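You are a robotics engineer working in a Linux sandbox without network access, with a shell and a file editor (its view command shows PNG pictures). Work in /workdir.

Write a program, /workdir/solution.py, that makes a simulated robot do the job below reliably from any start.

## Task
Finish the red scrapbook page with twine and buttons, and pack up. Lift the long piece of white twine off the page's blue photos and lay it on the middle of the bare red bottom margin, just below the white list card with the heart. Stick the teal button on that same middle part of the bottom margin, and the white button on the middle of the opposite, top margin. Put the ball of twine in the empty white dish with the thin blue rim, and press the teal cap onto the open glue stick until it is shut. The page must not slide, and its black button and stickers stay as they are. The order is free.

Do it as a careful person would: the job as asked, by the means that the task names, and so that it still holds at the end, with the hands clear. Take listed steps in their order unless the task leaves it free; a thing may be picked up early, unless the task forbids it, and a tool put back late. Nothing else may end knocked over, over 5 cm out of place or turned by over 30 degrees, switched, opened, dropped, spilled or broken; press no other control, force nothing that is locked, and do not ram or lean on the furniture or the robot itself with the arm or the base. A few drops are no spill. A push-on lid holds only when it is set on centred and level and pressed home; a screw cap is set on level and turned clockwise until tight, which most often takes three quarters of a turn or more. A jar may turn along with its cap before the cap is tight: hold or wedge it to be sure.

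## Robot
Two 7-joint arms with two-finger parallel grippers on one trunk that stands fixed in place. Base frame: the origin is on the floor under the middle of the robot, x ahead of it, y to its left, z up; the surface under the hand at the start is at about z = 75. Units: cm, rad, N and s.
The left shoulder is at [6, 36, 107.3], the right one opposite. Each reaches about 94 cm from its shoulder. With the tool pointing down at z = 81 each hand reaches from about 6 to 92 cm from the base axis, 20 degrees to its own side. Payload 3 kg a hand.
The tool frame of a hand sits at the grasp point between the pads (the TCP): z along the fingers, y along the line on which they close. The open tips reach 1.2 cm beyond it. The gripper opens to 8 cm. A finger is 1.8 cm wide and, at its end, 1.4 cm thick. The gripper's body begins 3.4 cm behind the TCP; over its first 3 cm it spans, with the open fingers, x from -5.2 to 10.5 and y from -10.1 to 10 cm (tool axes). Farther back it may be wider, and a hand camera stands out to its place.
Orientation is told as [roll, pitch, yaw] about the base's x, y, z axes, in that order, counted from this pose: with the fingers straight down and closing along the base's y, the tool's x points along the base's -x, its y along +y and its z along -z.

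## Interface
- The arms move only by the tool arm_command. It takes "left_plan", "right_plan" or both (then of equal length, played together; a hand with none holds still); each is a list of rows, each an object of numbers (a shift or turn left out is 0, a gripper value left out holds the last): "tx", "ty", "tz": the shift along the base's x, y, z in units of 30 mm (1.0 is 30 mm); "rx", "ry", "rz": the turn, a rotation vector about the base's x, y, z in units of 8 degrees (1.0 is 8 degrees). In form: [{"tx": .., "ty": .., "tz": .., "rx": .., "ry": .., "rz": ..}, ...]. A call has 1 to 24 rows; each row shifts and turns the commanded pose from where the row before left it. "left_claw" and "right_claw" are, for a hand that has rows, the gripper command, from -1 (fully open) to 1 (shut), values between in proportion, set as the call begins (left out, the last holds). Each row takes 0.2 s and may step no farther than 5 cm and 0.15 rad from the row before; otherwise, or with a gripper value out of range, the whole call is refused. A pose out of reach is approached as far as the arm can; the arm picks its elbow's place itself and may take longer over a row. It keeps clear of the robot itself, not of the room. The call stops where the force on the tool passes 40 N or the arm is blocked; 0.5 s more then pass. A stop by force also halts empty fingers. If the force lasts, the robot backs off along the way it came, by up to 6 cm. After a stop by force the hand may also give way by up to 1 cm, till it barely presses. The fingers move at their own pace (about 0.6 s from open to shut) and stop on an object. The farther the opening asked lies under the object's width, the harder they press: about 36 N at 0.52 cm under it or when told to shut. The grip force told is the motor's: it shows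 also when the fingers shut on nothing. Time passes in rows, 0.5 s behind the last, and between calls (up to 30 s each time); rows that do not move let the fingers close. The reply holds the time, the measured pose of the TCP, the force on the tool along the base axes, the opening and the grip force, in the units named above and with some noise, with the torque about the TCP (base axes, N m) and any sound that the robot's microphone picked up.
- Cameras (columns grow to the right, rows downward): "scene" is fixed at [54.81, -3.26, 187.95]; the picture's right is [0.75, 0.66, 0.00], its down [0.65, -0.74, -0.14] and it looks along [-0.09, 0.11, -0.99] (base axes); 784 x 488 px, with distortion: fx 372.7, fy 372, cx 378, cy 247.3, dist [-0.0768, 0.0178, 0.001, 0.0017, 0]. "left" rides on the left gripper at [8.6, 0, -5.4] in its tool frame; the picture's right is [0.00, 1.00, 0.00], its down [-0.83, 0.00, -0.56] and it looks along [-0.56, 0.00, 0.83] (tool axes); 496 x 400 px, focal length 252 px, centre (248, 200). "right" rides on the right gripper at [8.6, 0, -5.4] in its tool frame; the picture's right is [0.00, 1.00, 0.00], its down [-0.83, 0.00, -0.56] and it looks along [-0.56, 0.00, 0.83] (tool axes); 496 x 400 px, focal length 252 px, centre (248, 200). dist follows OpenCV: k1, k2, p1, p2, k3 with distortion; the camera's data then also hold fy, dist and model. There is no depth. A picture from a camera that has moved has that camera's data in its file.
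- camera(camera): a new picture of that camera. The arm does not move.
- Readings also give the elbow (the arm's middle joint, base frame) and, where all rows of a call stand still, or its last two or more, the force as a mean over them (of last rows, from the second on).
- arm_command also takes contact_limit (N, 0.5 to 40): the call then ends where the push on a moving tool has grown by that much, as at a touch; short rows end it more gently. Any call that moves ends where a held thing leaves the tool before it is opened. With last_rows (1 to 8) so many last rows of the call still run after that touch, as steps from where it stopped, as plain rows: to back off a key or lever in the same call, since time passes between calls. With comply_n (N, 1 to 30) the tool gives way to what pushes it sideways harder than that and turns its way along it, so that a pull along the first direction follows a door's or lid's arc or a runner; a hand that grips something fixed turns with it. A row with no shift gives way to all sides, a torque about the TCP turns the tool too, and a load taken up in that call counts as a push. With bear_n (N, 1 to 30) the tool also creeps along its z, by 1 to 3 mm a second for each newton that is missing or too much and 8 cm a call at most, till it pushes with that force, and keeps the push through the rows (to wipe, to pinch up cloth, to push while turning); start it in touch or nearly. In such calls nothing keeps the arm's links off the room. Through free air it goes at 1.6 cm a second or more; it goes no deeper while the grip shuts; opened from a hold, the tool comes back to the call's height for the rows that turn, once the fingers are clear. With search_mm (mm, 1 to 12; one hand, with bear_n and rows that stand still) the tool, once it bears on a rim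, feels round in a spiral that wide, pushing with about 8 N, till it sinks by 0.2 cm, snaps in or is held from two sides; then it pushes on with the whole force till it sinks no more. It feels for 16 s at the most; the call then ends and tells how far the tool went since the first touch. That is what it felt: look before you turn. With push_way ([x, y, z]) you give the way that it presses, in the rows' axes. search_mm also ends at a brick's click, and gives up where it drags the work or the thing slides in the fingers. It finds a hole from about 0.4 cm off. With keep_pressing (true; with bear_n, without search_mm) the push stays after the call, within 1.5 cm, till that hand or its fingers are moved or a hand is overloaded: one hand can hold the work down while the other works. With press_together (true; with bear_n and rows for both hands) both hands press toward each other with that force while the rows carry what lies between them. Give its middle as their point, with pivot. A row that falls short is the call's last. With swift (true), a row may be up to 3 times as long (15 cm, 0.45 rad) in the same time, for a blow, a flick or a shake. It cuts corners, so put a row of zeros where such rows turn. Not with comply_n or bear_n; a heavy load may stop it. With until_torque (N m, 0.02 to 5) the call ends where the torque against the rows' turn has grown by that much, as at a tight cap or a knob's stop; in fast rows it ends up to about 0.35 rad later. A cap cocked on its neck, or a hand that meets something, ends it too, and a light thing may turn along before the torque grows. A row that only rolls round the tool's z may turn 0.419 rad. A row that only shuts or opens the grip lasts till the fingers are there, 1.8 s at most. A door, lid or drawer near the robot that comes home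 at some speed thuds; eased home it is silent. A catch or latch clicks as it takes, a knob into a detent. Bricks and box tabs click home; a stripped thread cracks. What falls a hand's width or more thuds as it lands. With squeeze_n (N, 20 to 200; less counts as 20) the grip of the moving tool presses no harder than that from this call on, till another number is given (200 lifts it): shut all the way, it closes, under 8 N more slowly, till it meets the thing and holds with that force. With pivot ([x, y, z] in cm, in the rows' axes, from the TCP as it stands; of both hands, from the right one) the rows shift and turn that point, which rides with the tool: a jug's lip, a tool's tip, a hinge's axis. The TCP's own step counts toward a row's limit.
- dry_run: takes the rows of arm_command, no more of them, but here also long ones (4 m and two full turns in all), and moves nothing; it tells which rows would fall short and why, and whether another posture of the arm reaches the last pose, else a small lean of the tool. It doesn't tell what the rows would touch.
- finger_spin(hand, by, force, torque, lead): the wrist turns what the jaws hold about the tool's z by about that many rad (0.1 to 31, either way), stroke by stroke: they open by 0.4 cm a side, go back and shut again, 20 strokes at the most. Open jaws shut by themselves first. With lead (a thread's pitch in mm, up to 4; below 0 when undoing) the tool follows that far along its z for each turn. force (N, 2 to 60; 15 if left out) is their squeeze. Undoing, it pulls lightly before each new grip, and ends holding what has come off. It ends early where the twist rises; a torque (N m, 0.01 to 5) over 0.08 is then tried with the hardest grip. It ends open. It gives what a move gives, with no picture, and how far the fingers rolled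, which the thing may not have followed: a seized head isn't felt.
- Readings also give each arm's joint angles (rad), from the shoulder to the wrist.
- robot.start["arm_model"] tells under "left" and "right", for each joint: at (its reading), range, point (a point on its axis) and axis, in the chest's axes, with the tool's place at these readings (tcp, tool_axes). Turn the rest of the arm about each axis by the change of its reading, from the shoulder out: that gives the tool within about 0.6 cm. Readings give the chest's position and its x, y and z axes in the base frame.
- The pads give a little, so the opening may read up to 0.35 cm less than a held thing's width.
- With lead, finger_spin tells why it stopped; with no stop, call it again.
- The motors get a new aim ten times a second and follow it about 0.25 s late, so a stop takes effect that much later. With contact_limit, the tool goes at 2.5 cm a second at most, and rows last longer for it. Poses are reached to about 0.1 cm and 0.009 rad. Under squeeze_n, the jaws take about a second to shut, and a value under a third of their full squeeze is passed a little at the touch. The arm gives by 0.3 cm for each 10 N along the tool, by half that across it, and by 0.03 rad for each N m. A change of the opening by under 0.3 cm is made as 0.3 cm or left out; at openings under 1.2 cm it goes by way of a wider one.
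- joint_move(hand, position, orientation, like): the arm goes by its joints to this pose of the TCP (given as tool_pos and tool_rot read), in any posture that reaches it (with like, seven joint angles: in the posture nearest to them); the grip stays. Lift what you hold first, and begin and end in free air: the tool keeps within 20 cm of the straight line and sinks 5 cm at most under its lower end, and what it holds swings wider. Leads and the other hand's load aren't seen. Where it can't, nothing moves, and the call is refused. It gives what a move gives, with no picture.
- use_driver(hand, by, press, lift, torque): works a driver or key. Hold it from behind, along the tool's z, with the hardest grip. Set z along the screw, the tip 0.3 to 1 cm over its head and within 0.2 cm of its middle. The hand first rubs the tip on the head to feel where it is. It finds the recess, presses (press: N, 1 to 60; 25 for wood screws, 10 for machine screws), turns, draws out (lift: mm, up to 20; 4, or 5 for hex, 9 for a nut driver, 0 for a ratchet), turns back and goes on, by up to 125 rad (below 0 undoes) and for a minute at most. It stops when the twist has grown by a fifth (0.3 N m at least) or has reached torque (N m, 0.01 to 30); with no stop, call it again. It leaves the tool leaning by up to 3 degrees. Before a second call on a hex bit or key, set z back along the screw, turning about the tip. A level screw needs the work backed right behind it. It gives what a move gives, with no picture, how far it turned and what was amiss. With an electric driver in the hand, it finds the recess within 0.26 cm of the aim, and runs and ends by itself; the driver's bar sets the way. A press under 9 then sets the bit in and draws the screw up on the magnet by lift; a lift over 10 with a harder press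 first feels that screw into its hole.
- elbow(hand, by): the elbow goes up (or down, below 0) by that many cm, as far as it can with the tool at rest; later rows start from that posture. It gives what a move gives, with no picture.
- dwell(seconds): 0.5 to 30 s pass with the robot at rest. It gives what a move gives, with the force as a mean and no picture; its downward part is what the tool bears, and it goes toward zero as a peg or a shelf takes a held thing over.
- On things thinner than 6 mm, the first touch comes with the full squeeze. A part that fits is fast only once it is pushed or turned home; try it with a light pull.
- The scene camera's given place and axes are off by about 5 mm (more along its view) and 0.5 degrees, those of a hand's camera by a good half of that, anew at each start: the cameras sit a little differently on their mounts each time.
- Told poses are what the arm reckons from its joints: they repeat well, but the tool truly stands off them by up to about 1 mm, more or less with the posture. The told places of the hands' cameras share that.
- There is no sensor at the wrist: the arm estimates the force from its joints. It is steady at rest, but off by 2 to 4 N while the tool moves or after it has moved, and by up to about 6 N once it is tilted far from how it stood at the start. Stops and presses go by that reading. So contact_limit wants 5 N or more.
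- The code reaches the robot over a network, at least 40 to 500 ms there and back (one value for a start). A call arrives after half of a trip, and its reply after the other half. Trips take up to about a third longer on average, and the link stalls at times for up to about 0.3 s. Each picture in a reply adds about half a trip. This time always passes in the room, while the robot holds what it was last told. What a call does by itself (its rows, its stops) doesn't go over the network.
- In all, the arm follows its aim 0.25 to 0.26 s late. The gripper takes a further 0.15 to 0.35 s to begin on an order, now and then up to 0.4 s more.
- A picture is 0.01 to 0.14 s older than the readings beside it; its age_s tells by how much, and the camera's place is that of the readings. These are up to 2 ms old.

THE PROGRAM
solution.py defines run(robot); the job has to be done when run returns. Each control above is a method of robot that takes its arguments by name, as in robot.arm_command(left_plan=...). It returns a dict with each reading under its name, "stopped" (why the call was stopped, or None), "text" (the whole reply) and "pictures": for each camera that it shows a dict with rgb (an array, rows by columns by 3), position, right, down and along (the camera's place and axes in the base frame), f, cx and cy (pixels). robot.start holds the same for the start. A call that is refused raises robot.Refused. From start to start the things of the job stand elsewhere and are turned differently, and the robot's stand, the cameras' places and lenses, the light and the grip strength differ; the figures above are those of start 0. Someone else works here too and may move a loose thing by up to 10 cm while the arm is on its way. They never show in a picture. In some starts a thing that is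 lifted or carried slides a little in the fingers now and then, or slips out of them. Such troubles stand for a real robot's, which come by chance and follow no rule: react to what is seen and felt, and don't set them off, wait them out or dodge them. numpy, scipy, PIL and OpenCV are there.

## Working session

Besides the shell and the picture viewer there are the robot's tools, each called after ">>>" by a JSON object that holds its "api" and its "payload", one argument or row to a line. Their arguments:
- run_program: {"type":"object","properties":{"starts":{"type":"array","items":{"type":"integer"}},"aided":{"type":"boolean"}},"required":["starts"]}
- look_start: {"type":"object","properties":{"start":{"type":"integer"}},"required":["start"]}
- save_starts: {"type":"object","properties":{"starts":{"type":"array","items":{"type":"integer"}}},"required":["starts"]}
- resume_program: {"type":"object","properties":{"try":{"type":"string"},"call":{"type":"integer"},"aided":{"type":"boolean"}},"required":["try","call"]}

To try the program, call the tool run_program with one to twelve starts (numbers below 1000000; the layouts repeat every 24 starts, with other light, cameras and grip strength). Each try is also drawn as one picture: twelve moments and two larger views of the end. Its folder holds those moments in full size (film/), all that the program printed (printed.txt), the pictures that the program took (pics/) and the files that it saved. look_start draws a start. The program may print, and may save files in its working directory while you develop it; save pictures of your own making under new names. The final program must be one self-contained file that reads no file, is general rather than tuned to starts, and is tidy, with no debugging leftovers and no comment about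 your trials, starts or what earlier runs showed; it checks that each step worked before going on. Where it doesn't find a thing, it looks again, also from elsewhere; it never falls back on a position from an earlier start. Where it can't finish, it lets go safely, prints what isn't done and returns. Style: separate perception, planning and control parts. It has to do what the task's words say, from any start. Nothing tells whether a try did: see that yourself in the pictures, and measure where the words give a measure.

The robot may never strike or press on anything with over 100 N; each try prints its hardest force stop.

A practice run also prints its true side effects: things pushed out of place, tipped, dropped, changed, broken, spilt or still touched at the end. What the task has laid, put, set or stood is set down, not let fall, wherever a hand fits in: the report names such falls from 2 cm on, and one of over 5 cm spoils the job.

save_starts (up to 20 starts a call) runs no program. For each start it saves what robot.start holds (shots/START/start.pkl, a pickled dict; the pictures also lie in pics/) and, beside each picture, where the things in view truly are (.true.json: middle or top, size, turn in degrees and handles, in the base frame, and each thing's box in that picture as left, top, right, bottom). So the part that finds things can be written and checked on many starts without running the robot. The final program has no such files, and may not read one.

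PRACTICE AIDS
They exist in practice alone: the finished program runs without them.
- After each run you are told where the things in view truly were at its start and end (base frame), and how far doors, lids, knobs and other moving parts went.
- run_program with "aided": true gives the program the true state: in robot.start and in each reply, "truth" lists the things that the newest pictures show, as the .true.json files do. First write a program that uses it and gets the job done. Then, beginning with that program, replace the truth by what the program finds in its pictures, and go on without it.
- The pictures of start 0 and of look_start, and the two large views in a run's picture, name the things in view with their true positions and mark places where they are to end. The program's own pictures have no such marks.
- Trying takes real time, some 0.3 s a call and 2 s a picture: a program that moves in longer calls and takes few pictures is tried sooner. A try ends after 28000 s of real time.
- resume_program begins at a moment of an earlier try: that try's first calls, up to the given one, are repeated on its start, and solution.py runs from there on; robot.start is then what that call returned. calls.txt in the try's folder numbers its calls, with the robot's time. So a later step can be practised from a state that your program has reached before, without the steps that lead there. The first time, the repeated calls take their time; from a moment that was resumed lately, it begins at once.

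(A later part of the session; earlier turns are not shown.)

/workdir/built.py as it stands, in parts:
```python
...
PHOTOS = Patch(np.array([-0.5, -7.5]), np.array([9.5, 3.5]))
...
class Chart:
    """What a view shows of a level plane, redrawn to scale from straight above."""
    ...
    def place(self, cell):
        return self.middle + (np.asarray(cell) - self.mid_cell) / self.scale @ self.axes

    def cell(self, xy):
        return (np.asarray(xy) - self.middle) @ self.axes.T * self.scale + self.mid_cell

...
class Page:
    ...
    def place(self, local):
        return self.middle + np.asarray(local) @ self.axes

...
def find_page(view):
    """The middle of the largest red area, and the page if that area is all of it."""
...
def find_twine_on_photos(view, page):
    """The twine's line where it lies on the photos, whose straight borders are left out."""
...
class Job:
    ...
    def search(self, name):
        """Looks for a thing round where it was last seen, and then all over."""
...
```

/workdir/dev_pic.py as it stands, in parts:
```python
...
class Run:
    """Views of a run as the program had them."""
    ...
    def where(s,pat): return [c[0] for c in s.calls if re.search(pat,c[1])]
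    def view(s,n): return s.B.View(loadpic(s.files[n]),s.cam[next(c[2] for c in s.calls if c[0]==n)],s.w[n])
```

View /workdir/view/a.png

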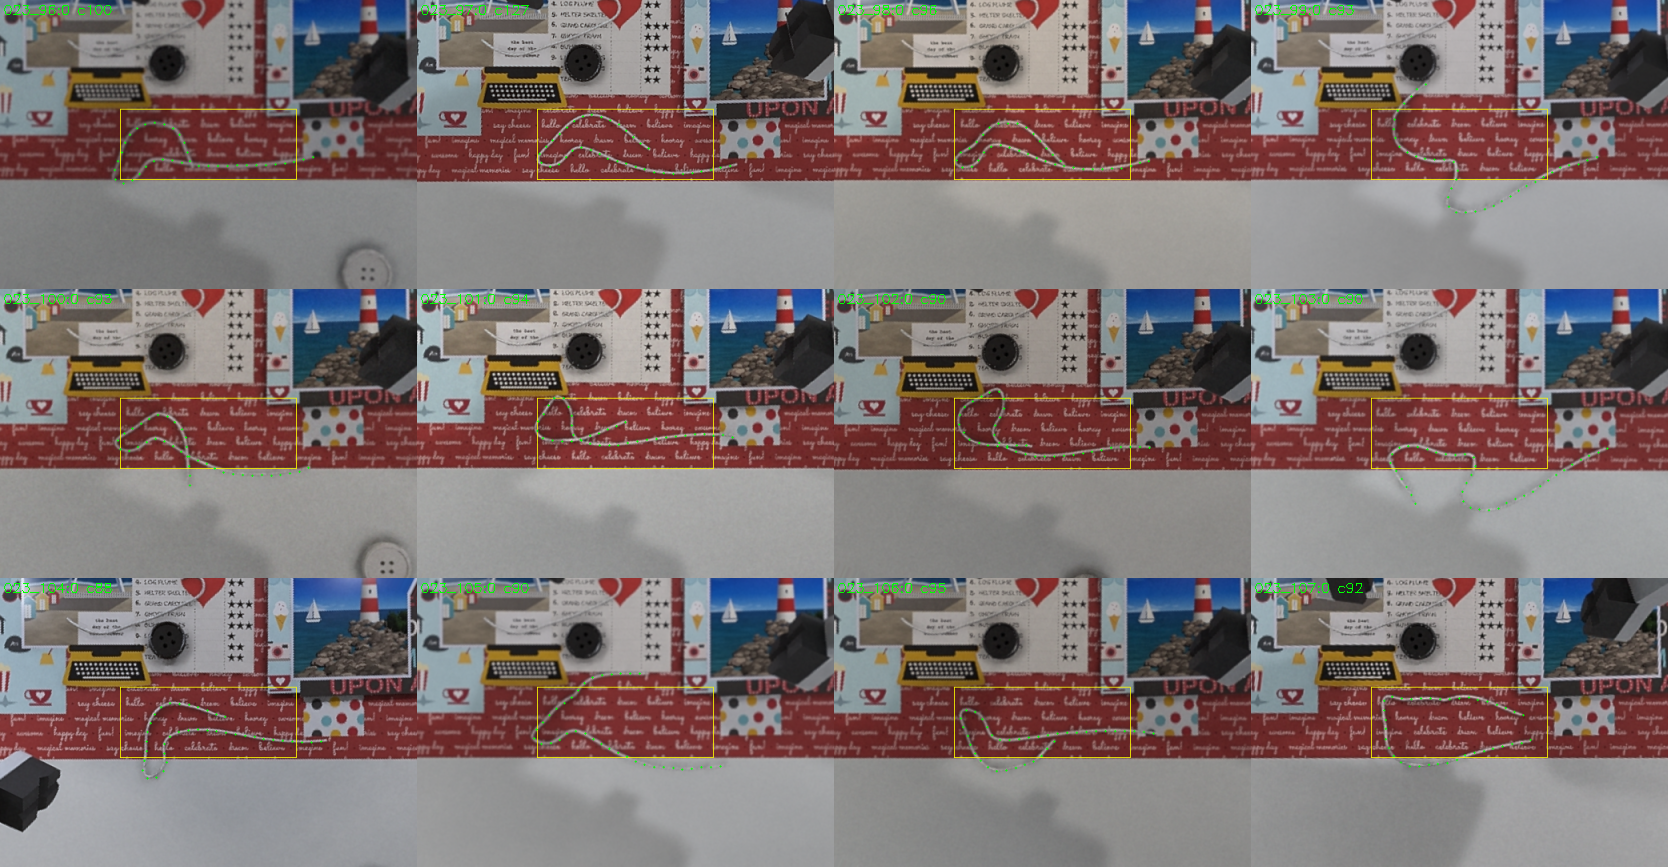

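```bash
cd /workdir && cat > /tmp/nd.py <<'E'
import re,sys
for s in sys.argv[1:]:
    print('==',s); nud=None
    for l in open('runs/'+s.replace('_','_start')+'/log.txt'):
        if l.startswith(('   plan_nudge','   plan_lay')):
            if 'None' in l: print(l.strip()); continue
            nud=[l.split()[0][5:]]+re.findall(r'-?\d+\.\d*',l.replace('float64','')); touch=None; d=None
        if nud and 'pinch/lower_to_touch' in l and 'STOP' in l: touch=re.search(r'p\[(.*?)\]',l)[1].split()[2]; call=l.split()[0]
        if l.startswith('   drift') and nud and d is None: d=l.split('drift')[1].strip()
        if l.startswith('   twine_is_tidy') and nud: print(call,' '.join(nud),'touch',touch,'drift',d,l[17:].strip()); nud=None
E
python /tmp/nd.py 023_99 023_100 023_103 023_104 023_105 023_106 023_107; python dev_charts.py 023_99:-1 023_100:-1 023_103:-1 023_104:-1 023_105:-1 023_106:3,-1 023_107:-1 >/dev/null; python - <<'E'
from dev_pic import *
import built as B, numpy as np, cv2
r=Run('023_107')
for n0 in r.where('locate_page/look_down_on'):
    m,page=B.find_page(r.view(n0))
    if page: break
v=r.view(r.where('find_twine/page_view')[0]); c=B.Chart(v,page.place(B.PHOTOS.middle),(12,8),75.5,24,page.axes); line=B.find_twine_on_photos(v,page); print(len(line))
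im=np.uint8(np.clip(c.colour*150*(0.6+0.4*c.seen[...,None]),0,255))[...,::-1].copy()
for p in c.cell(line)[::4]: cv2.circle(im,tuple(np.int32(p[::-1])),1,(0,255,0),-1)
a=cv2.imread('view/a.png'); im=im[::-1,::-1]; im=cv2.resize(im,(im.shape[1]*a.shape[0]//im.shape[0],a.shape[0])); cv2.imwrite('view/a.png',np.hstack([a,im]))
E
```

```text
== 023_99
83 lay -4.45 -3.5 3.61 1. 1.5 1.48 touch 76.64 drift [0.02 0.07] False share 0.39 mid [-1.28 -0.67]
98 nudge -2.21 -4.88 3. 1. -0.25 touch 76.25 drift [0.39 0.07] False share 0.77 mid [ 0.62 -1.55]
110 nudge 0.22 1.74 -1.8 2.6 -0.0 touch 76.27 drift [ 0.07 -0.06] False share 0.59 mid [-1.62  1.12]
139 lay -14.06 4.04 3.01 0.88 -2.44 1.25 touch 76.27 drift [ 0.05 -0.08] True share 0.80 mid [ 0.62 -1.65]
== 023_100
81 lay -5.24 -6.78 -1.18 0.56 3.8 1.95 touch 76.61 drift [ 0.02 -0.01] False share 0.66 mid [-1.15  1.02]
97 nudge -2.25 -0.57 0.6 -0.6 0.5 touch 76.26 drift [0.03 0.06] False share 0.87 mid [-1.02  0.68]
110 nudge -3.72 1.41 1.8 1. -0.5 touch 76.26 drift [0.01 0.01] False share 0.86 mid [-0.31  0.34]
== 023_103
80 lay -4.36 -3.44 3.56 1.4 2. 1.47 touch 76.74 drift [-0.01  0.11] False share 0.32 mid [-2.54 -1.39]
98 lay -13.83 3.48 1.21 0.89 -3.31 1.05 touch 76.37 drift [ 0.33 -0.06] False share 0.66 mid [-1.61  0.1 ]
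113 nudge -2.27 0.65 1.8 -2.2 0.0 touch 76.35 drift [-0.07  0.02] False share 0.74 mid [-0.59 -2.07]
126 nudge -2.12 2.07 0.2 0.6 -0.25 touch 76.36 drift [-0.02  0.03] True share 0.88 mid [-0.51 -1.64]
== 023_104
78 lay -4.44 -3.52 3.56 0.8 1.5 1.15 touch 76.65 drift [0.01 0.03] False share 0.77 mid [-0.83  0.31]
92 nudge -0.78 -2.07 0.6 1. -0.5 touch 76.3 drift [0.02 0.02] False share 0.84 mid [-0.42  0.54]
plan_nudge None
== 023_105
80 lay -5.48 -6.31 1.91 1. 3.8 -1.0 touch 76.65 drift [-0.01  0.  ] False share 0.49 mid [-0.38  1.09]
94 nudge -2.23 -0.27 0.6 0.2 0.5 touch 76.25 drift [0.03 0.03] False share 0.71 mid [-0.17  1.01]
106 nudge -1.9 0.56 0.2 0.6 0.25 touch 76.25 drift [0.03 0.01] False share 0.72 mid [0.07 1.47]
117 nudge -0.85 3.25 0.2 0.2 0.25 touch 76.27 drift [0.01 0.01] False share 0.65 mid [0.37 1.51]
132 nudge -0.44 3.46 -0.6 0.2 0.25 touch 76.27 drift [0.01 0.02] False share 0.60 mid [0.23 1.08]
143 nudge -0.67 3.28 0.6 0.6 0.5 touch 76.24 drift [0.02 0.03] False share 0.77 mid [0.28 1.76]
== 023_106
85 lay -4.41 -3.49 3.6 0.6 1. 1.48 touch 76.65 drift [0.   0.04] False share 0.75 mid [-1.07  0.6 ]
100 nudge -0.62 -1.71 -0.6 1.8 -0.25 touch 76.3 drift [-0.02  0.02] False share 0.70 mid [-1.27  2.29]
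111 nudge -1.6 -1.92 0.2 -0.2 0.25 touch 76.29 drift [-0.06  0.03] False share 0.68 mid [-0.9   1.86]
plan_nudge None
plan_nudge None
plan_nudge None
plan_nudge None
plan_nudge None
plan_nudge None
plan_nudge None
plan_nudge None
== 023_107
82 lay -5.5 -6.3 -1.27 1. 1.5 1.48 touch 76.63 drift [0.03 0.01] False share 0.82 mid [-0.37  0.78]
96 nudge -2.07 4.11 0.6 -0.2 0.5 touch 76.39 drift [-0.02  0.  ] False share 0.65 mid [-0.76  0.86]
107 nudge -4.31 -3.06 2.6 -1. -0.25 touch 76.22 drift [ 0.02 -0.03] True share 0.96 mid [0.74 0.36]
94
```

View /workdir/view/a.png

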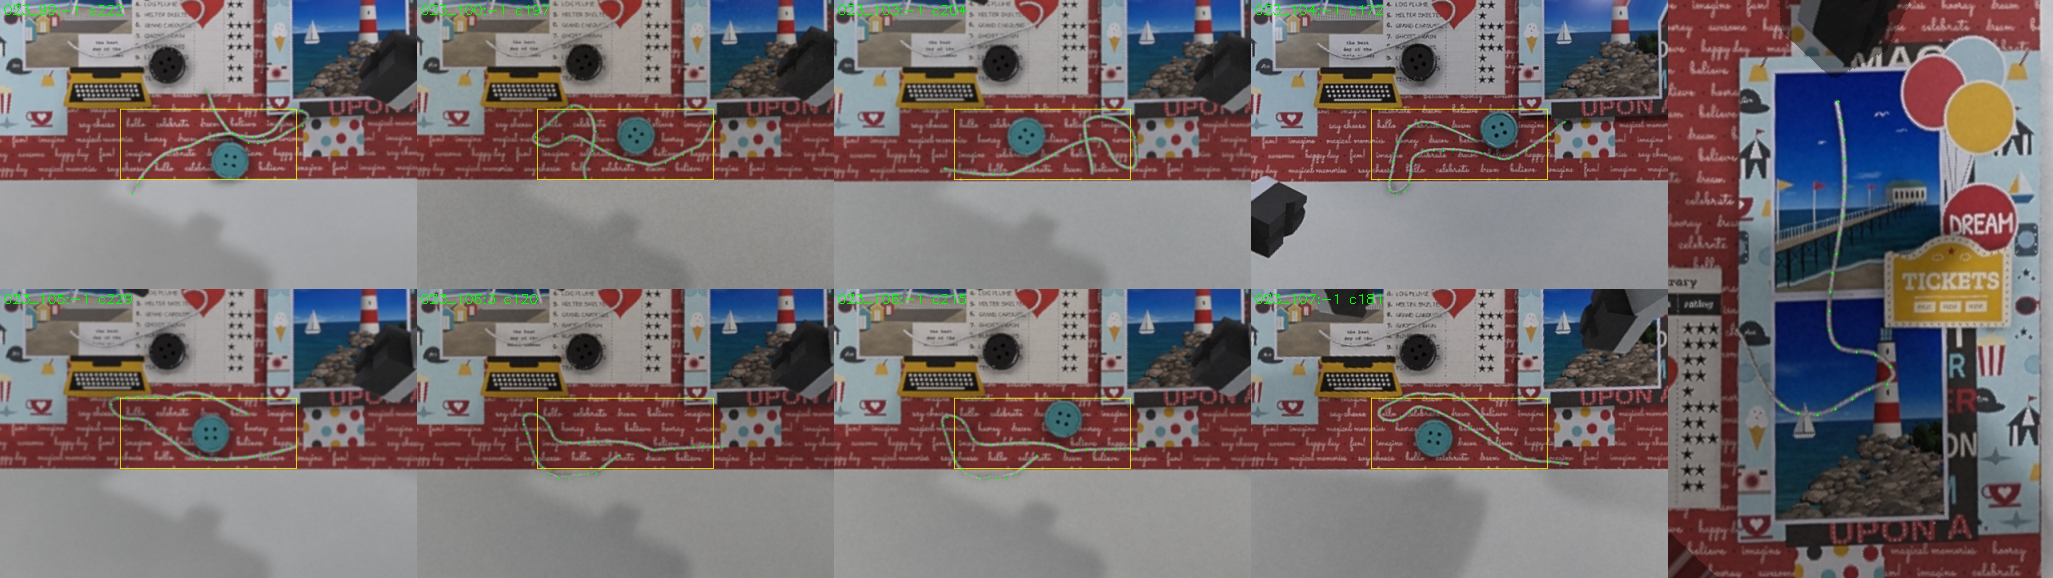

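```bash
cd /workdir && wc -l src/*.py && cat solution.py && cat dev_run.py && cat dev_build.sh
```

```text
   79 src/0_head.py
  397 src/1_see.py
  169 src/2_page.py
  393 src/3_plan.py
  141 src/4_control.py
  499 src/5_job.py
 1678 total
import sys; sys.path.insert(0,'/workdir')
import numpy as np, dev_run, built as B
V=[(2.4,5.0,1.4,2.0,-1.57,-1.0),(2.4,5.0,1.0,1.5,-1.57,-0.9),(2.4,6.0,1.0,1.5,-1.57,-0.9),(2.4,6.0,0.8,1.5,-1.9,-0.7),(2.4,6.5,1.0,2.5,-1.75,-0.7),(2.4,6.0,0.6,1.0,-1.57,-0.9),
   (4.0,4.5,1.2,3.5,-1.57,-0.8),(4.0,5.0,1.0,3.0,-1.8,-0.8),(6.8,2.0,0.5,4.0,-1.05,-1.2),(6.8,2.5,0.7,4.0,-0.8,-0.7),(6.8,3.0,0.6,4.0,-0.7,-0.4),(6.0,3.0,1.0,3.8,-0.9,-0.7)]
def tweak(n,spy):
    v=V[n%len(V)]; B.FROM_END=v[0]; B.LAY_START=(v[5],-9.0); spy.f.write(f'variant {v}\n')
    B.LAYS=np.array([v[:5],B.LAYS[1]] if v[0]<5 else [B.LAYS[0],v[:5]])
def run(robot): dev_run.run(robot,tweak)
import built as B, numpy as np, json, traceback, sys, time, pickle
np.set_printoptions(precision=2,suppress=True,linewidth=200)
KEEP={'ball of twine':'ball','bead dish':'dish','glue stick':'stick','glue stick cap':'cap','long piece of twine':'twine','scrapbook page':'page'}
def short(truth):
    o={}
    for t in truth or []:
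        n=KEEP.get(t['name'])
        if t['name']=='self-adhesive button': n={(2.3,0.6):'teal',(3.0,0.6):'white'}.get((t['size'][0],t['size'][2]))
        if n: o[n]=t.get('centre',t.get('top'))
    return o
class Spy:
    def __init__(s,robot):
        s.r=robot; s.start=robot.start; s.Refused=robot.Refused; s.f=open('log.txt','w'); s.n=0; s.side='left'
    def __getattr__(s,name):
        def call(**kw):
            fr=sys._getframe(1); st=[]
            while fr and len(st)<9:
                if fr.f_code.co_filename.endswith('built.py') and not fr.f_code.co_name.startswith(('_','<')) and fr.f_code.co_name not in('run','attempt','move','picture','safely','do_and_check'): st.append(fr.f_code.co_name)
                fr=fr.f_back
            s.n+=1
            try: r=getattr(s.r,name)(**kw)
            except Exception as e:
                s.f.write(f'{s.n} {name} REFUSED {e}\n'); s.f.flush(); raise
            side=kw.get('camera') or next((k[:-5] for k in kw if k.endswith('_plan')),s.side); s.side=side
            opt={k:(round(v,2) if isinstance(v,float) else v) for k,v in kw.items() if not k.endswith('_plan') and k not in('camera','push_way')}
            line=f"{s.n} {'/'.join(st[::-1])} {name[:3]} {side[0]}{len(kw.get(side+'_plan',[])) or ''} {opt or ''}"
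            if name=='camera' and 'clock' not in r: line+=' '+json.dumps(short(r.get('truth'))).replace('"','').replace(' ','')
            elif name=='dry_run': line+=' '+r['text'][:300].replace('\n',' ')
            else:
                line+=f" t{r['clock']:.1f} p{np.array(r[side+'_tool_pos'])} F{np.array(r[side+'_wrist_force']).round(1)} w{r[side+'_grip_width']} g{r[side+'_grasp_force']} q{np.array(r[side+'_joint angles'])[[2,4,5]].round(1)}"
                if r.get('stopped'): line+=' STOP '+str(r['stopped'])
                if r.get('heard'): line+=' HEARD '+str(r['heard'])
                if name=='camera': line+=' '+json.dumps(short(r.get('truth'))).replace('"','').replace(' ','')
            s.f.write(line+'\n'); s.f.flush(); return r
        return call
def ticket():
    import os
    for n in range(999):
        try: os.mkdir(f'/tmp/tickets/{n}'); return n
        except FileExistsError: pass
        except Exception: return int(np.random.default_rng().integers(999))
def spy_on(spy,name,fmt):
    f=getattr(B,name)
    def g(*a,**k):
        r=f(*a,**k); t=fmt(r,*a,**k)
        if t: spy.f.write('   '+name+' '+t+'\n'); spy.f.flush()
        return r
    setattr(B,name,g)
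def run(robot,tweak=None,main=None):
    spy=Spy(robot); charts=[]
    spy_on(spy,'find',lambda r,n,v,near,reach,*a:reach<20 and n+' '+' '.join('%s %.2f'%(s.xy,s.score) for s in r))
    spy_on(spy,'most_agreed',lambda r,S:'%s of %d'%(r,len(S)))
    spy_on(spy,'find_dish',lambda r,v,near,reach,**k:k and ' '.join('%s %.2f'%(s.xy,s.score) for s in r)+'.')
    spy_on(spy,'find_held_cap',lambda r,v,h:str(None if r is None else (r-v.tcp,v.tcp)))
    spy_on(spy,'drift',lambda r,*a:str(r))
    spy_on(spy,'plan_lay',lambda r,rc,p,t,o:str(r and (p.local(r[0].xyz),round(r[0].yaw,2),p.local(r[-1].xyz)-B.BOTTOM_MARGIN.middle,round(r[-1].yaw,2))))
    spy_on(spy,'plan_nudge',lambda r,rc,p,t,*a:(charts.append(('nudge',p.middle,p.angle,t,r and [tuple(x) for x in r])),str(r and (p.local(r[0].xyz)-B.BOTTOM_MARGIN.middle,(r[1].xyz-r[0].xyz)[:2]@p.axes.T,round(r[1].yaw-r[0].yaw,2))))[1])
    spy_on(spy,'twine_is_tidy',lambda r,p,t:'%s share %.2f mid %s'%(r,(p.outside(B.BOTTOM_MARGIN,t)<0.1).mean(),p.local(t).mean(0)-B.BOTTOM_MARGIN.middle))
    spy_on(spy,'find_upright',lambda r,sh,*a:sh is B.SHUT_STICK_SHAPE and ' '.join('%s %.2f'%(s.xy,s.score) for s in r)+'.')
    spy_on(spy,'find_page',lambda r,v:'%s %s'%(r[0],r[1] and round(np.degrees(r[1].angle),2)))
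    def laid(r,c,b):
        charts.append(('chart',c.middle,c.axes,c.mid_cell,np.uint8(np.clip(c.colour*150,0,255)),r,spy.n)); pickle.dump(charts,open('charts.pkl','wb'))
        return 'None' if r is None else '%d %s'%(len(r),r.mean(0))
    spy_on(spy,'find_laid_twine',laid)
    t=time.process_time()
    try:
        if tweak: tweak(ticket(),spy)
        job=B.Job(spy)
        for side,arm in job.arms.items(): spy.f.write('offset %s %.3f %.3f %.3f\n'%(side[0],*arm.camera.offset))
        (main or B.Job.run)(job)
    except Exception as e:
        spy.f.write(traceback.format_exc()); print('CRASH',repr(e))
    spy.f.write('cpu %.0f\n'%(time.process_time()-t)); spy.f.close()
#!/bin/bash
cd /workdir; cat src/[0-9]_*.py > built.py
```

```bash
cd /workdir && cat src/0_head.py src/1_see.py
```

```text
"""Finish the scrapbook page with twine and buttons, and pack up.

The file has four parts: perception (pictures to places), planning (places to hand poses),
control (poses to arm commands) and the job, which uses the three step by step.
Lengths are in cm, angles in rad, and all places are in the robot's base frame.
"""
import itertools
from collections import namedtuple
from functools import partial

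import cv2
import numpy as np
from scipy.optimize import least_squares
from scipy.spatial.transform import Rotation

TABLE = 75.0            # height of the table top
TIP = 1.2               # the fingertips reach this far beyond the TCP
OPEN = 8.0              # widest opening of a gripper
UP = np.array([0.0, 0.0, 1.0])

Size = namedtuple("Size", "radius height")
SIZES = {
    "ball": Size(3.6, 6.6),
    "dish": Size(5.5, 2.4),
    "stick": Size(1.2, 8.2),
    "cap": Size(1.22, 3.5),
    "teal button": Size(1.15, 0.55),
    "white button": Size(1.5, 0.55),
}
CAP_SEAT = 6.2          # height of the stick's collar, on which the shut cap sits
CAP_BEVEL = 0.06        # the rounded edge of the cap's top
DISH_FLOOR = TABLE + 0.8
PAGE_TOP = TABLE + 0.05
TWINE_LENGTH = 22.0
TRACE_STEP = 0.2        # between the points of the twine's line

# Parts of the page, in its own axes (toward its top, toward its left) from its middle.
Patch = namedtuple("Patch", "middle half")
PAGE_HALF = 15.25
LIST_CARD = Patch(np.array([-4.8, 2.0]), np.array([5.1, 3.7]))
PHOTOS = Patch(np.array([-0.5, -7.5]), np.array([9.5, 3.5]))
BOTTOM_MARGIN = Patch(np.array([-12.95, 1.3]), np.array([2.2, 5.5]))
TOP_MARGIN = Patch(np.array([13.15, -2.25]), np.array([1.6, 6.0]))
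LAYERS = [(Patch(np.zeros(2), np.full(2, PAGE_HALF)), PAGE_TOP), (LIST_CARD, TABLE + 0.2),
          (Patch(np.array([-0.9, -8.8]), np.array([10.3, 6.45])), TABLE + 0.4)]     # the photos' mat
KEEP_OFF = [Patch(np.array([-0.05, -11.2]), np.array([2.1, 2.7])),      # the ticket sticker
            Patch(np.array([-7.8, 4.0]), np.array([1.6, 1.6])),         # the black button
            Patch(np.array([-5.4, 5.6]), np.array([2.3, 4.9]))]         # the short piece of twine


def at(xy, height):
    """The point, or points, at that height over xy."""
    xy = np.asarray(xy, float)[..., :2]
    return np.concatenate([xy, np.full(xy.shape[:-1] + (1,), height)], axis=-1)


def heading(angle):
    """The level unit vector, or vectors, of that angle."""
    return np.stack([np.cos(angle), np.sin(angle)], axis=-1)


def distance(a, b):
    return np.linalg.norm(np.asarray(a, float) - np.asarray(b, float), axis=-1)


def wrapped(angle):
    return (angle + np.pi) % (2 * np.pi) - np.pi


def compass(count):
    """So many level unit vectors, evenly spread."""
    return heading(np.arange(count) * 2 * np.pi / count)


def tool_axes(rotation):
    """The tool's x, y and z (columns) for an orientation as the robot counts it."""
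    return rotation.as_matrix() @ np.diag([-1.0, 1.0, -1.0])


# ======================================================================================
# Perception: cameras
# ======================================================================================

class HandCamera:
    """What is known of a hand's camera: its seat on the hand and its colour cast."""

    SEAT = np.array([8.6, 0.0, -5.36])
    SEAT_AXES = np.array([[0.0, 1.0, 0.0], [-0.8268, 0.0, -0.5625], [-0.5625, 0.0, 0.8268]])
    # Points of a pad (tool axes, y from its inner face) that make its outline in a picture.
    PAD_INSIDE, PAD_TIP, PAD_HEEL = (-0.17, -0.14, 1.03), (0.6, 0.6, 1.21), (-0.96, 0.6, -0.45)

    def __init__(self, offset):
        self.offset = offset        # of the told place from where the arm's readings put it
        self.slip = np.zeros(3)     # true seat less told seat, in the camera's axes
        self.white = np.full(3, 160.0, np.float32)

    def calibrate(self, pictures):
        """Takes white from the table and the true seat from where the open pads show."""
        stack = np.array([p["rgb"] for p in pictures], np.float32)
        pixels = stack[:, :240:3, ::3].reshape(-1, 3)
        brightest = pixels.max(axis=1)
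        table = (np.ptp(pixels, axis=1) < 0.3 * brightest) & (brightest > 50) & (brightest < 245)
        if table.any():
            self.white = np.median(pixels[table], axis=0)
        backlit = stack.mean(axis=-1).max(axis=0)

        def outline(slip):
            self.slip = slip
            view = View(pictures[0], self, OPEN)
            marks = []
            for sign in (-1, 1):
                local = [(x, sign * (y + OPEN / 2), z)
                         for x, y, z in (self.PAD_INSIDE, self.PAD_TIP, self.PAD_HEEL)]
                inside, tip, heel = view.project(view.from_tool(local))
                marks += [inside[0], tip[1], heel[1]]
            return np.array(marks)

        told = outline(np.zeros(3))
        seen = np.r_[self._pad_edges(backlit, *told[:3], 1), self._pad_edges(backlit, *told[3:], -1)]
        fit = least_squares(lambda slip: np.r_[(outline(slip) - seen) / 0.5, slip / 0.3],
                            np.zeros(3), loss="soft_l1")
        trusted = np.abs(fit.fun[:6]).max() < 6
        self.slip = fit.x if trusted else np.zeros(3)
        return trusted

    @staticmethod
    def _pad_edges(grey, inside, tip, heel, inward):
        """The innermost column and the first and last row of a dark pad near those given."""
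        zoom = 4
        left, top = int(inside - 20 * inward) - 45, int(tip) - 28
        window = cv2.resize(grey[top:int(heel) + 28, left:left + 90], None, fx=zoom, fy=zoom,
                            interpolation=cv2.INTER_CUBIC)
        dark = (window < np.percentile(window, (10, 75)).mean()).astype(np.uint8)
        _, labels, stats, _ = cv2.connectedComponentsWithStats(
            cv2.morphologyEx(dark, cv2.MORPH_OPEN, np.ones((9, 9))))
        if len(stats) < 2:
            return np.zeros(3)
        pad = labels == 1 + stats[1:, cv2.CC_STAT_AREA].argmax()
        columns = np.flatnonzero(pad.any(axis=0))
        edge = columns[-1] if inward > 0 else columns[0]
        strip = np.take(pad, edge - inward * np.arange(14 * zoom, 19 * zoom), axis=1, mode="clip")
        first = np.median(strip.argmax(axis=0))
        last = len(pad) - np.median(strip[::-1].argmax(axis=0))
        return np.array([edge + (inward > 0), first, last]) / zoom + (left, top, top) - 0.5


class View:
    """A picture of a hand's camera, with the geometry to measure in it."""

    def __init__(self, picture, camera, opening):
        told = np.array(picture["position"], float) - camera.offset
        self.axes = np.array([picture[name] for name in ("right", "down", "along")], float)
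        self.origin = told + camera.slip @ self.axes
        self.focal = picture["f"]
        self.centre = np.array([picture["cx"], picture["cy"]]) - 0.5
        self.tool = self.axes.T @ camera.SEAT_AXES
        self.tcp = told - self.tool @ camera.SEAT
        self.colour = np.asarray(picture["rgb"], np.float32) / camera.white
        self.clear = np.ones(self.colour.shape[:2], np.uint8)      # 0 where fingers hide the room
        for sign in (-1, 1):
            pad = list(itertools.product((-1.0, 1.0), (-0.05, 1.55), (-0.6, 1.3)))
            root = list(itertools.product((-1.3, 1.3), (0.0, 3.0), (-3.4,)))
            self.hide(self.from_tool((np.array(pad + root) + (0, opening / 2, 0)) * (1, sign, 1)))

    def from_tool(self, points):
        return self.tcp + np.asarray(points, float) @ self.tool.T

    def project(self, points):
        local = (np.asarray(points, float) - self.origin) @ self.axes.T
        return self.focal * local[..., :2] / np.maximum(local[..., 2:], 0.5) + self.centre

    def on_plane(self, pixel, height):
        """Where the ray through a pixel meets the level plane at that height."""
        ray = np.append((np.asarray(pixel) - self.centre) / self.focal, 1.0) @ self.axes
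        return (self.origin + ray * (height - self.origin[2]) / min(ray[2], -0.05))[:2]

    def scale_at(self, point):
        """Pixels to the cm at a point."""
        return self.focal / max((point - self.origin) @ self.axes[2], 0.5)

    def frames(self, points):
        """Whether all these points lie within the picture."""
        pixels = self.project(points)
        return bool(((pixels > 3) & (pixels < np.array(self.clear.shape[::-1]) - 4)).all())

    def hide(self, points):
        """Marks what lies behind the convex body with these corners as unseen."""
        hull = cv2.convexHull(np.round(self.project(points)).astype(np.int32))
        cv2.fillConvexPoly(self.clear, hull, 0)
        cv2.polylines(self.clear, [hull], True, 0, 3)


class Chart:
    """What a view shows of a level plane, redrawn to scale from straight above."""

    def __init__(self, view, middle, half, height, scale, axes=np.eye(2)):
        self.middle, self.scale, self.axes = np.asarray(middle, float), scale, axes
        self.mid_cell = np.round(np.broadcast_to(half, 2) * scale).astype(int)
        cells = np.moveaxis(np.indices(2 * self.mid_cell + 1), 0, -1)
        self.places = self.place(cells)
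        pixels = np.clip(view.project(at(self.places, height)), -9, 9999).astype(np.float32)
        self.colour = cv2.remap(view.colour, pixels, None, cv2.INTER_LINEAR,
                                borderMode=cv2.BORDER_REPLICATE)
        self.seen = cv2.remap(view.clear, pixels, None, cv2.INTER_NEAREST).astype(np.float32)
        self.light = np.log(np.maximum(self.colour.mean(axis=-1), 0) + 0.03)

    def place(self, cell):
        return self.middle + (np.asarray(cell) - self.mid_cell) / self.scale @ self.axes

    def cell(self, xy):
        return (np.asarray(xy) - self.middle) @ self.axes.T * self.scale + self.mid_cell

    def blur(self, image, sigma):
        return cv2.GaussianBlur(image, (0, 0), sigma * self.scale)

    def shifted(self, image, offset):
        """In each cell, the image's value that far (in the chart's axes) from the cell."""
        matrix = np.float32([[1, 0, -offset[1] * self.scale], [0, 1, -offset[0] * self.scale]])
        return cv2.warpAffine(image, matrix, image.shape[::-1])

    def ring_mean(self, image, inner, outer):
        """In each cell, the mean over what is seen of the ring round it."""
        reach = int(np.ceil(outer * self.scale))
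        radius = np.hypot(*np.ogrid[-reach:reach + 1, -reach:reach + 1]) / self.scale
        ring = ((radius >= inner) & (radius <= outer)).astype(np.float32)
        total, count = (cv2.filter2D(part, -1, ring / ring.sum(), borderType=cv2.BORDER_CONSTANT)
                        for part in (image.astype(np.float32) * self.seen, self.seen))
        return total / np.maximum(count, 0.05)

    def rim(self, image, bright, dark, step, least_seen, worst=-1):
        """In each cell, how much of the way round it the image falls by `step` between two radii."""
        image = self.blur(image, 0.05)
        votes = count = 0
        for way in compass(32):
            seen = self.shifted(self.seen, way * bright) * self.shifted(self.seen, way * dark)
            fall = self.shifted(image, way * bright) - self.shifted(image, way * dark)
            votes, count = votes + seen * np.clip(fall / step, worst, 1), count + seen
        return votes / np.maximum(count, 32 * least_seen)

    def centre_of(self, image, cell, reach):
        """The middle, finer than a cell, of the image's peak within reach of a cell."""
        near = distance(self.places, self.place(cell)) <= reach
        weight = np.maximum(image[near] - 0.5 * (image[near].max() + np.median(image[near])), 1e-9)
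        return weight @ self.places[near] / weight.sum()

    def peaks(self, score, least, apart=2.0, most=4):
        """The cells of the highest separate peaks, with their scores."""
        score = score.copy()
        for _ in range(most):
            cell = np.unravel_index(score.argmax(), score.shape)
            if score[cell] < least:
                return
            yield cell, float(score[cell])
            score[distance(self.places, self.place(cell)) < apart] = 0


def ramp(value, none, full):
    """0 at `none`, 1 at `full` and beyond."""
    return np.clip((value - none) / (full - none), 0, 1)


def saturation(colour):
    return np.ptp(colour, axis=-1) / (colour.max(axis=-1) + 0.05)


def tealness(colour):
    """About 0 on grey and blue, 0.4 and more on teal, whatever the light."""
    red, green, blue = np.moveaxis(colour, -1, 0)
    return (np.minimum(green, blue) - red - np.abs(green - blue)) / (green + 0.08)


def redness(colour):
    red, green, blue = np.moveaxis(colour, -1, 0)
    return (red - np.maximum(green, blue) - np.abs(green - blue)) / (red + 0.08)


# ======================================================================================
# Perception: the loose things
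# ======================================================================================

Sighting = namedtuple("Sighting", "xy score")


def find_ball(view, near, reach, foot=TABLE):
    """The ball shows the dark hole in its tan core, amid pale and finely wound twine."""
    chart = Chart(view, near, reach + 3.0, foot + SIZES["ball"].height - 0.1, 10)
    tan = (chart.colour[..., 0] - chart.colour[..., 2]) / (chart.colour[..., 0] + 0.05)
    depth = chart.ring_mean(chart.light, 0.9, 1.3) - chart.ring_mean(chart.light, 0.0, 0.45)
    grain = chart.ring_mean(np.abs(chart.light - chart.blur(chart.light, 0.3)), 2.0, 2.8)
    score = (chart.rim(chart.light, 0.95, 0.35, 0.4, least_seen=0.9)
             * ramp(depth, 0.4, 0.7)
             * ramp(chart.ring_mean(tan, 0.9, 1.3) - chart.ring_mean(tan, 2.0, 2.8), 0.01, 0.06)
             * ramp(chart.ring_mean(saturation(chart.colour), 1.0, 2.8), 0.22, 0.14)
             * ramp(grain, 0.01, 0.03))
    edge = chart.ring_mean(chart.light, 0.66, 0.9) - chart.ring_mean(chart.light, 0.42, 0.66)
    return [Sighting(chart.centre_of(edge, cell, 0.6), value) for cell, value in chart.peaks(score, 0.6)]


def find_dish(view, near, reach, least_seen=0.85, empty=True):
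    """The dish shows a thin dark rim; while it is empty, round a plain white inside."""
    radius, height = SIZES["dish"]
    chart = Chart(view, near, reach + radius + 0.5, TABLE + height, 8)
    inward = chart.rim(chart.light, radius - 0.4, radius - 0.08, 0.1, least_seen, worst=0)
    outward = chart.rim(chart.light, radius + 0.25, radius - 0.08, 0.1, least_seen, worst=0)
    if empty:
        grain = np.abs(chart.light - chart.blur(chart.light, 0.4))
        score = ((inward + 0.3 * outward)
                 * ramp(chart.ring_mean(saturation(chart.colour), 0.0, radius - 0.5), 0.25, 0.15)
                 * ramp(chart.ring_mean(grain, 0.0, radius - 0.8), 0.07, 0.04)
                 * ramp(chart.ring_mean(chart.light, 0.0, radius - 0.5), -1.2, -0.8))
    else:
        score = 0.8 * (inward + outward)
    return [Sighting(chart.centre_of(score, cell, 0.6), min(value, 1.0))
            for cell, value in chart.peaks(score, 0.65)]


def button_holes(chart):
    """In each cell, how well four dark holes in a plain face match, from 0 to 1."""
    reach = int(0.8 * chart.scale)
    places = np.moveaxis(np.mgrid[-reach:reach + 1, -reach:reach + 1], 0, -1) / chart.scale
    face = (np.linalg.norm(places, axis=-1) <= 0.8).astype(np.float32)
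    light = chart.light - chart.blur(chart.light, 0.6)
    mean = cv2.filter2D(light, -1, face / face.sum())
    spread = np.sqrt(np.maximum(cv2.filter2D(light ** 2, -1, face / face.sum()) - mean ** 2, 0))
    best = np.zeros_like(light)
    for turn in np.arange(6) * np.pi / 12:
        holes = 0.36 * heading(turn + np.arange(4) * np.pi / 2)
        model = -sum(np.exp(-0.5 * (distance(places, hole) / 0.13) ** 2) for hole in holes)
        model = (model - model[face > 0].mean()) * face
        model /= np.sqrt((model ** 2).sum() * face.sum())
        best = np.maximum(best, cv2.filter2D(light, -1, model.astype(np.float32)))
    return best / np.hypot(spread, 0.008) * cv2.erode(chart.seen, np.ones((reach, reach)))


def find_button(name, view, near, reach, foot=TABLE):
    """A button shows four holes in a round face of its colour."""
    radius, height = SIZES[name]
    chart = Chart(view, near, reach + 2.5, foot + height - 0.05, 12)
    holes = button_holes(chart)
    if name == "teal button":
        teal = tealness(chart.colour)
        face = (chart.rim(teal, radius - 0.35, radius + 0.45, 0.1, least_seen=0.5)
                * ramp(chart.ring_mean(teal, 0.0, radius - 0.2), 0.1, 0.25))
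    else:
        face = (chart.rim(chart.light, radius - 0.45, radius + 0.15, 0.05, least_seen=0.5)
                * ramp(chart.ring_mean(saturation(chart.colour), 0.0, radius - 0.3), 0.2, 0.12)
                * ramp(chart.ring_mean(np.abs(chart.light - chart.blur(chart.light, 0.15)), 0.75, 0.95),
                       0.06, 0.03))
    score = ramp(holes, 0.2, 0.75) * face
    return [Sighting(chart.centre_of(holes, cell, 0.3), value) for cell, value in chart.peaks(score, 0.45)]


# Stacked cylinders (radius, from, to, whether teal), the farthest from a camera above first.
CAP_SHAPE = [(SIZES["cap"].radius, 0.0, SIZES["cap"].height, True)]
STICK_SHAPE = [(1.17, 5.85, 6.1, True), (0.92, 6.1, 7.3, True), (0.82, 7.3, SIZES["stick"].height, False)]
SHUT_STICK_SHAPE = [(SIZES["cap"].radius, CAP_SEAT - 0.3, CAP_SEAT + SIZES["cap"].height, True)]


def cylinder(foot, axis, radius, low, high):
    """Points on the two end rims of a cylinder."""
    across = np.linalg.svd(axis[None])[2][1:]
    rim = foot + radius * compass(32) @ across
    return np.vstack([rim + low * axis, rim + high * axis])


def fit_teal(view, shape, pose, guess):
    """Fits the outline of a teal thing. `pose` makes its foot and axis of the unknowns.

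    Gives the unknowns and the overlap (0 to 1) of the seen and the drawn outline.
    """
    zoom, unknowns = 4, np.array(guess, float)
    corners = view.project(np.vstack([cylinder(*pose(unknowns), *part[:3]) for part in shape]))
    scale = view.scale_at(pose(unknowns)[0] + shape[0][2] * pose(unknowns)[1])
    limit = np.array(view.clear.shape[::-1])
    low = np.clip(corners.min(axis=0) - 1.5 * scale, 0, limit).astype(int)
    high = np.clip(corners.max(axis=0) + 1.5 * scale, 0, limit).astype(int)
    if (high - low).min() < 8:
        return unknowns, 0.0
    window = np.s_[low[1]:high[1], low[0]:high[0]]
    clear, teal = view.clear[window], ramp(tealness(view.colour[window]), 0.07, 0.27)

    def drawn(values):
        canvas = np.zeros((high - low)[::-1] * zoom, np.uint8)
        for *part, is_teal in shape:
            points = (view.project(cylinder(*pose(values), *part)) - low + 0.5) * zoom - 0.5
            hull = cv2.convexHull(np.round(np.clip(points, -9999, 9999) * 16).astype(np.int32))
            cv2.fillConvexPoly(canvas, hull, 255 * is_teal, shift=4)
        return cv2.resize(canvas, tuple(high - low), interpolation=cv2.INTER_AREA) / np.float32(255)

    for softness in (0.4, 0.4, 0.2, 0.2, 0.1, 0.1, 0.05, 0.05):
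        def soft(image):
            return cv2.GaussianBlur(image * clear, (0, 0), max(softness * scale, 0.8)).ravel()

        slopes = np.stack([soft(drawn(unknowns + step) - drawn(unknowns - step)) / 0.1
                           for step in 0.05 * np.eye(len(unknowns))], axis=1)
        change = np.linalg.solve(slopes.T @ slopes + np.eye(len(unknowns)),
                                 slopes.T @ soft(teal - drawn(unknowns)))
        unknowns += np.clip(change, -0.5, 0.5)
    model = drawn(unknowns)
    around = clear * cv2.dilate(model, np.ones((2 * int(0.5 * scale) + 1,) * 2))
    union = max((np.maximum(model, teal) * around).sum(), 0.5 * model.sum(), 1.0)
    return unknowns, float((np.minimum(model, teal) * clear).sum() / union)


def teal_blobs(view, height, near, reach):
    """The places, at that height, of the teal blobs that may be a cap or a collar."""
    teal = (cv2.GaussianBlur(tealness(view.colour), (0, 0), 0.8) > 0.22).astype(np.uint8) * view.clear
    _, _, stats, middles = cv2.connectedComponentsWithStats(teal)
    for area, middle in zip(stats[1:, cv2.CC_STAT_AREA], middles[1:]):
        xy = view.on_plane(middle, height)
        if distance(xy, near) < reach + 1 and 0.4 < area / view.scale_at(at(xy, height)) ** 2 < 30:
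            yield xy


def find_upright(shape, view, near, reach):
    """An upright thing on the table with teal parts of that shape."""
    height = TABLE + (shape[0][1] + max(part[2] for part in shape if part[3])) / 2
    fits = [fit_teal(view, shape, lambda xy: (at(xy, TABLE), UP), guess)
            for guess in teal_blobs(view, height, near, reach)]
    return [Sighting(xy, overlap) for xy, overlap in fits
            if overlap > 0.55 and view.frames(cylinder(at(xy, TABLE), UP, *shape[0][:3]))]


def sample(image, pixels):
    return cv2.remap(image, pixels.astype(np.float32), None, cv2.INTER_LINEAR)


def find_held_cap(view, foot):
    """The foot of the upright cap in the fingers, which is expected at that point, or None.

    The cap gleams, but it is always poor in red, so that colour rises across its outline.
    """
    radius, height = SIZES["cap"]
    red = cv2.GaussianBlur(np.ascontiguousarray(view.colour[..., 0]), (0, 0), 0.7)
    rims = cylinder(foot, UP, radius, 0.0, height - CAP_BEVEL)
    pixels = view.project(rims)
    chords = np.vstack([np.roll(loop, 1, axis=0) - np.roll(loop, -1, axis=0) for loop in np.split(pixels, 2)])
    normals = chords[:, ::-1] * (1, -1) / np.linalg.norm(chords, axis=1, keepdims=True)
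    normals *= np.sign((normals * (pixels - pixels.mean(axis=0))).sum(axis=1, keepdims=True))
    outline = cv2.convexHull(pixels.astype(np.float32), returnPoints=False).ravel()
    outline = outline[sample(view.clear, (pixels + 3 * normals)[None, outline])[0] > 0]
    shift = np.zeros(3)
    for step in (0.06, 0.015):
        shifts = shift + step * np.mgrid[-10:11, -10:11, -10:11].reshape(3, -1).T
        edges = view.project(rims[outline] + shifts[:, None])
        rises = np.maximum(sample(red, edges + normals[outline]) - sample(red, edges - normals[outline]), 0)
        votes = rises / (rises + 0.15)
        best = (votes.mean(axis=1) - 0.1 * np.linalg.norm(shifts, axis=1)).argmax()
        shift = shifts[best]
    lower_rim = votes[best, outline < len(rims) // 2]
    return foot + shift if lower_rim.sum() > 4 else None


def find(name, view, near, reach, foot=TABLE):
    """All sightings of a loose thing within reach of a place, the best first."""
    if name == "ball":
        found = find_ball(view, near, reach, foot)
    elif name == "dish":
        found = find_dish(view, near, reach)
    elif name in ("cap", "stick"):
        found = find_upright(CAP_SHAPE if name == "cap" else STICK_SHAPE, view, near, reach)
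    else:
        found = find_button(name, view, near, reach, foot)
    return sorted((s for s in found if distance(s.xy, near) <= reach), key=lambda s: -s.score)


def most_agreed(sightings):
    """The place that the sightings of several views support best, or None."""
    if not sightings:
        return None
    places = np.array([s.xy for s in sightings])
    support = (distance(places[:, None], places[None]) < 1.5) * np.array([s.score for s in sightings]) ** 4
    best = support[support.sum(axis=1).argmax()]
    return best @ places / best.sum()
```

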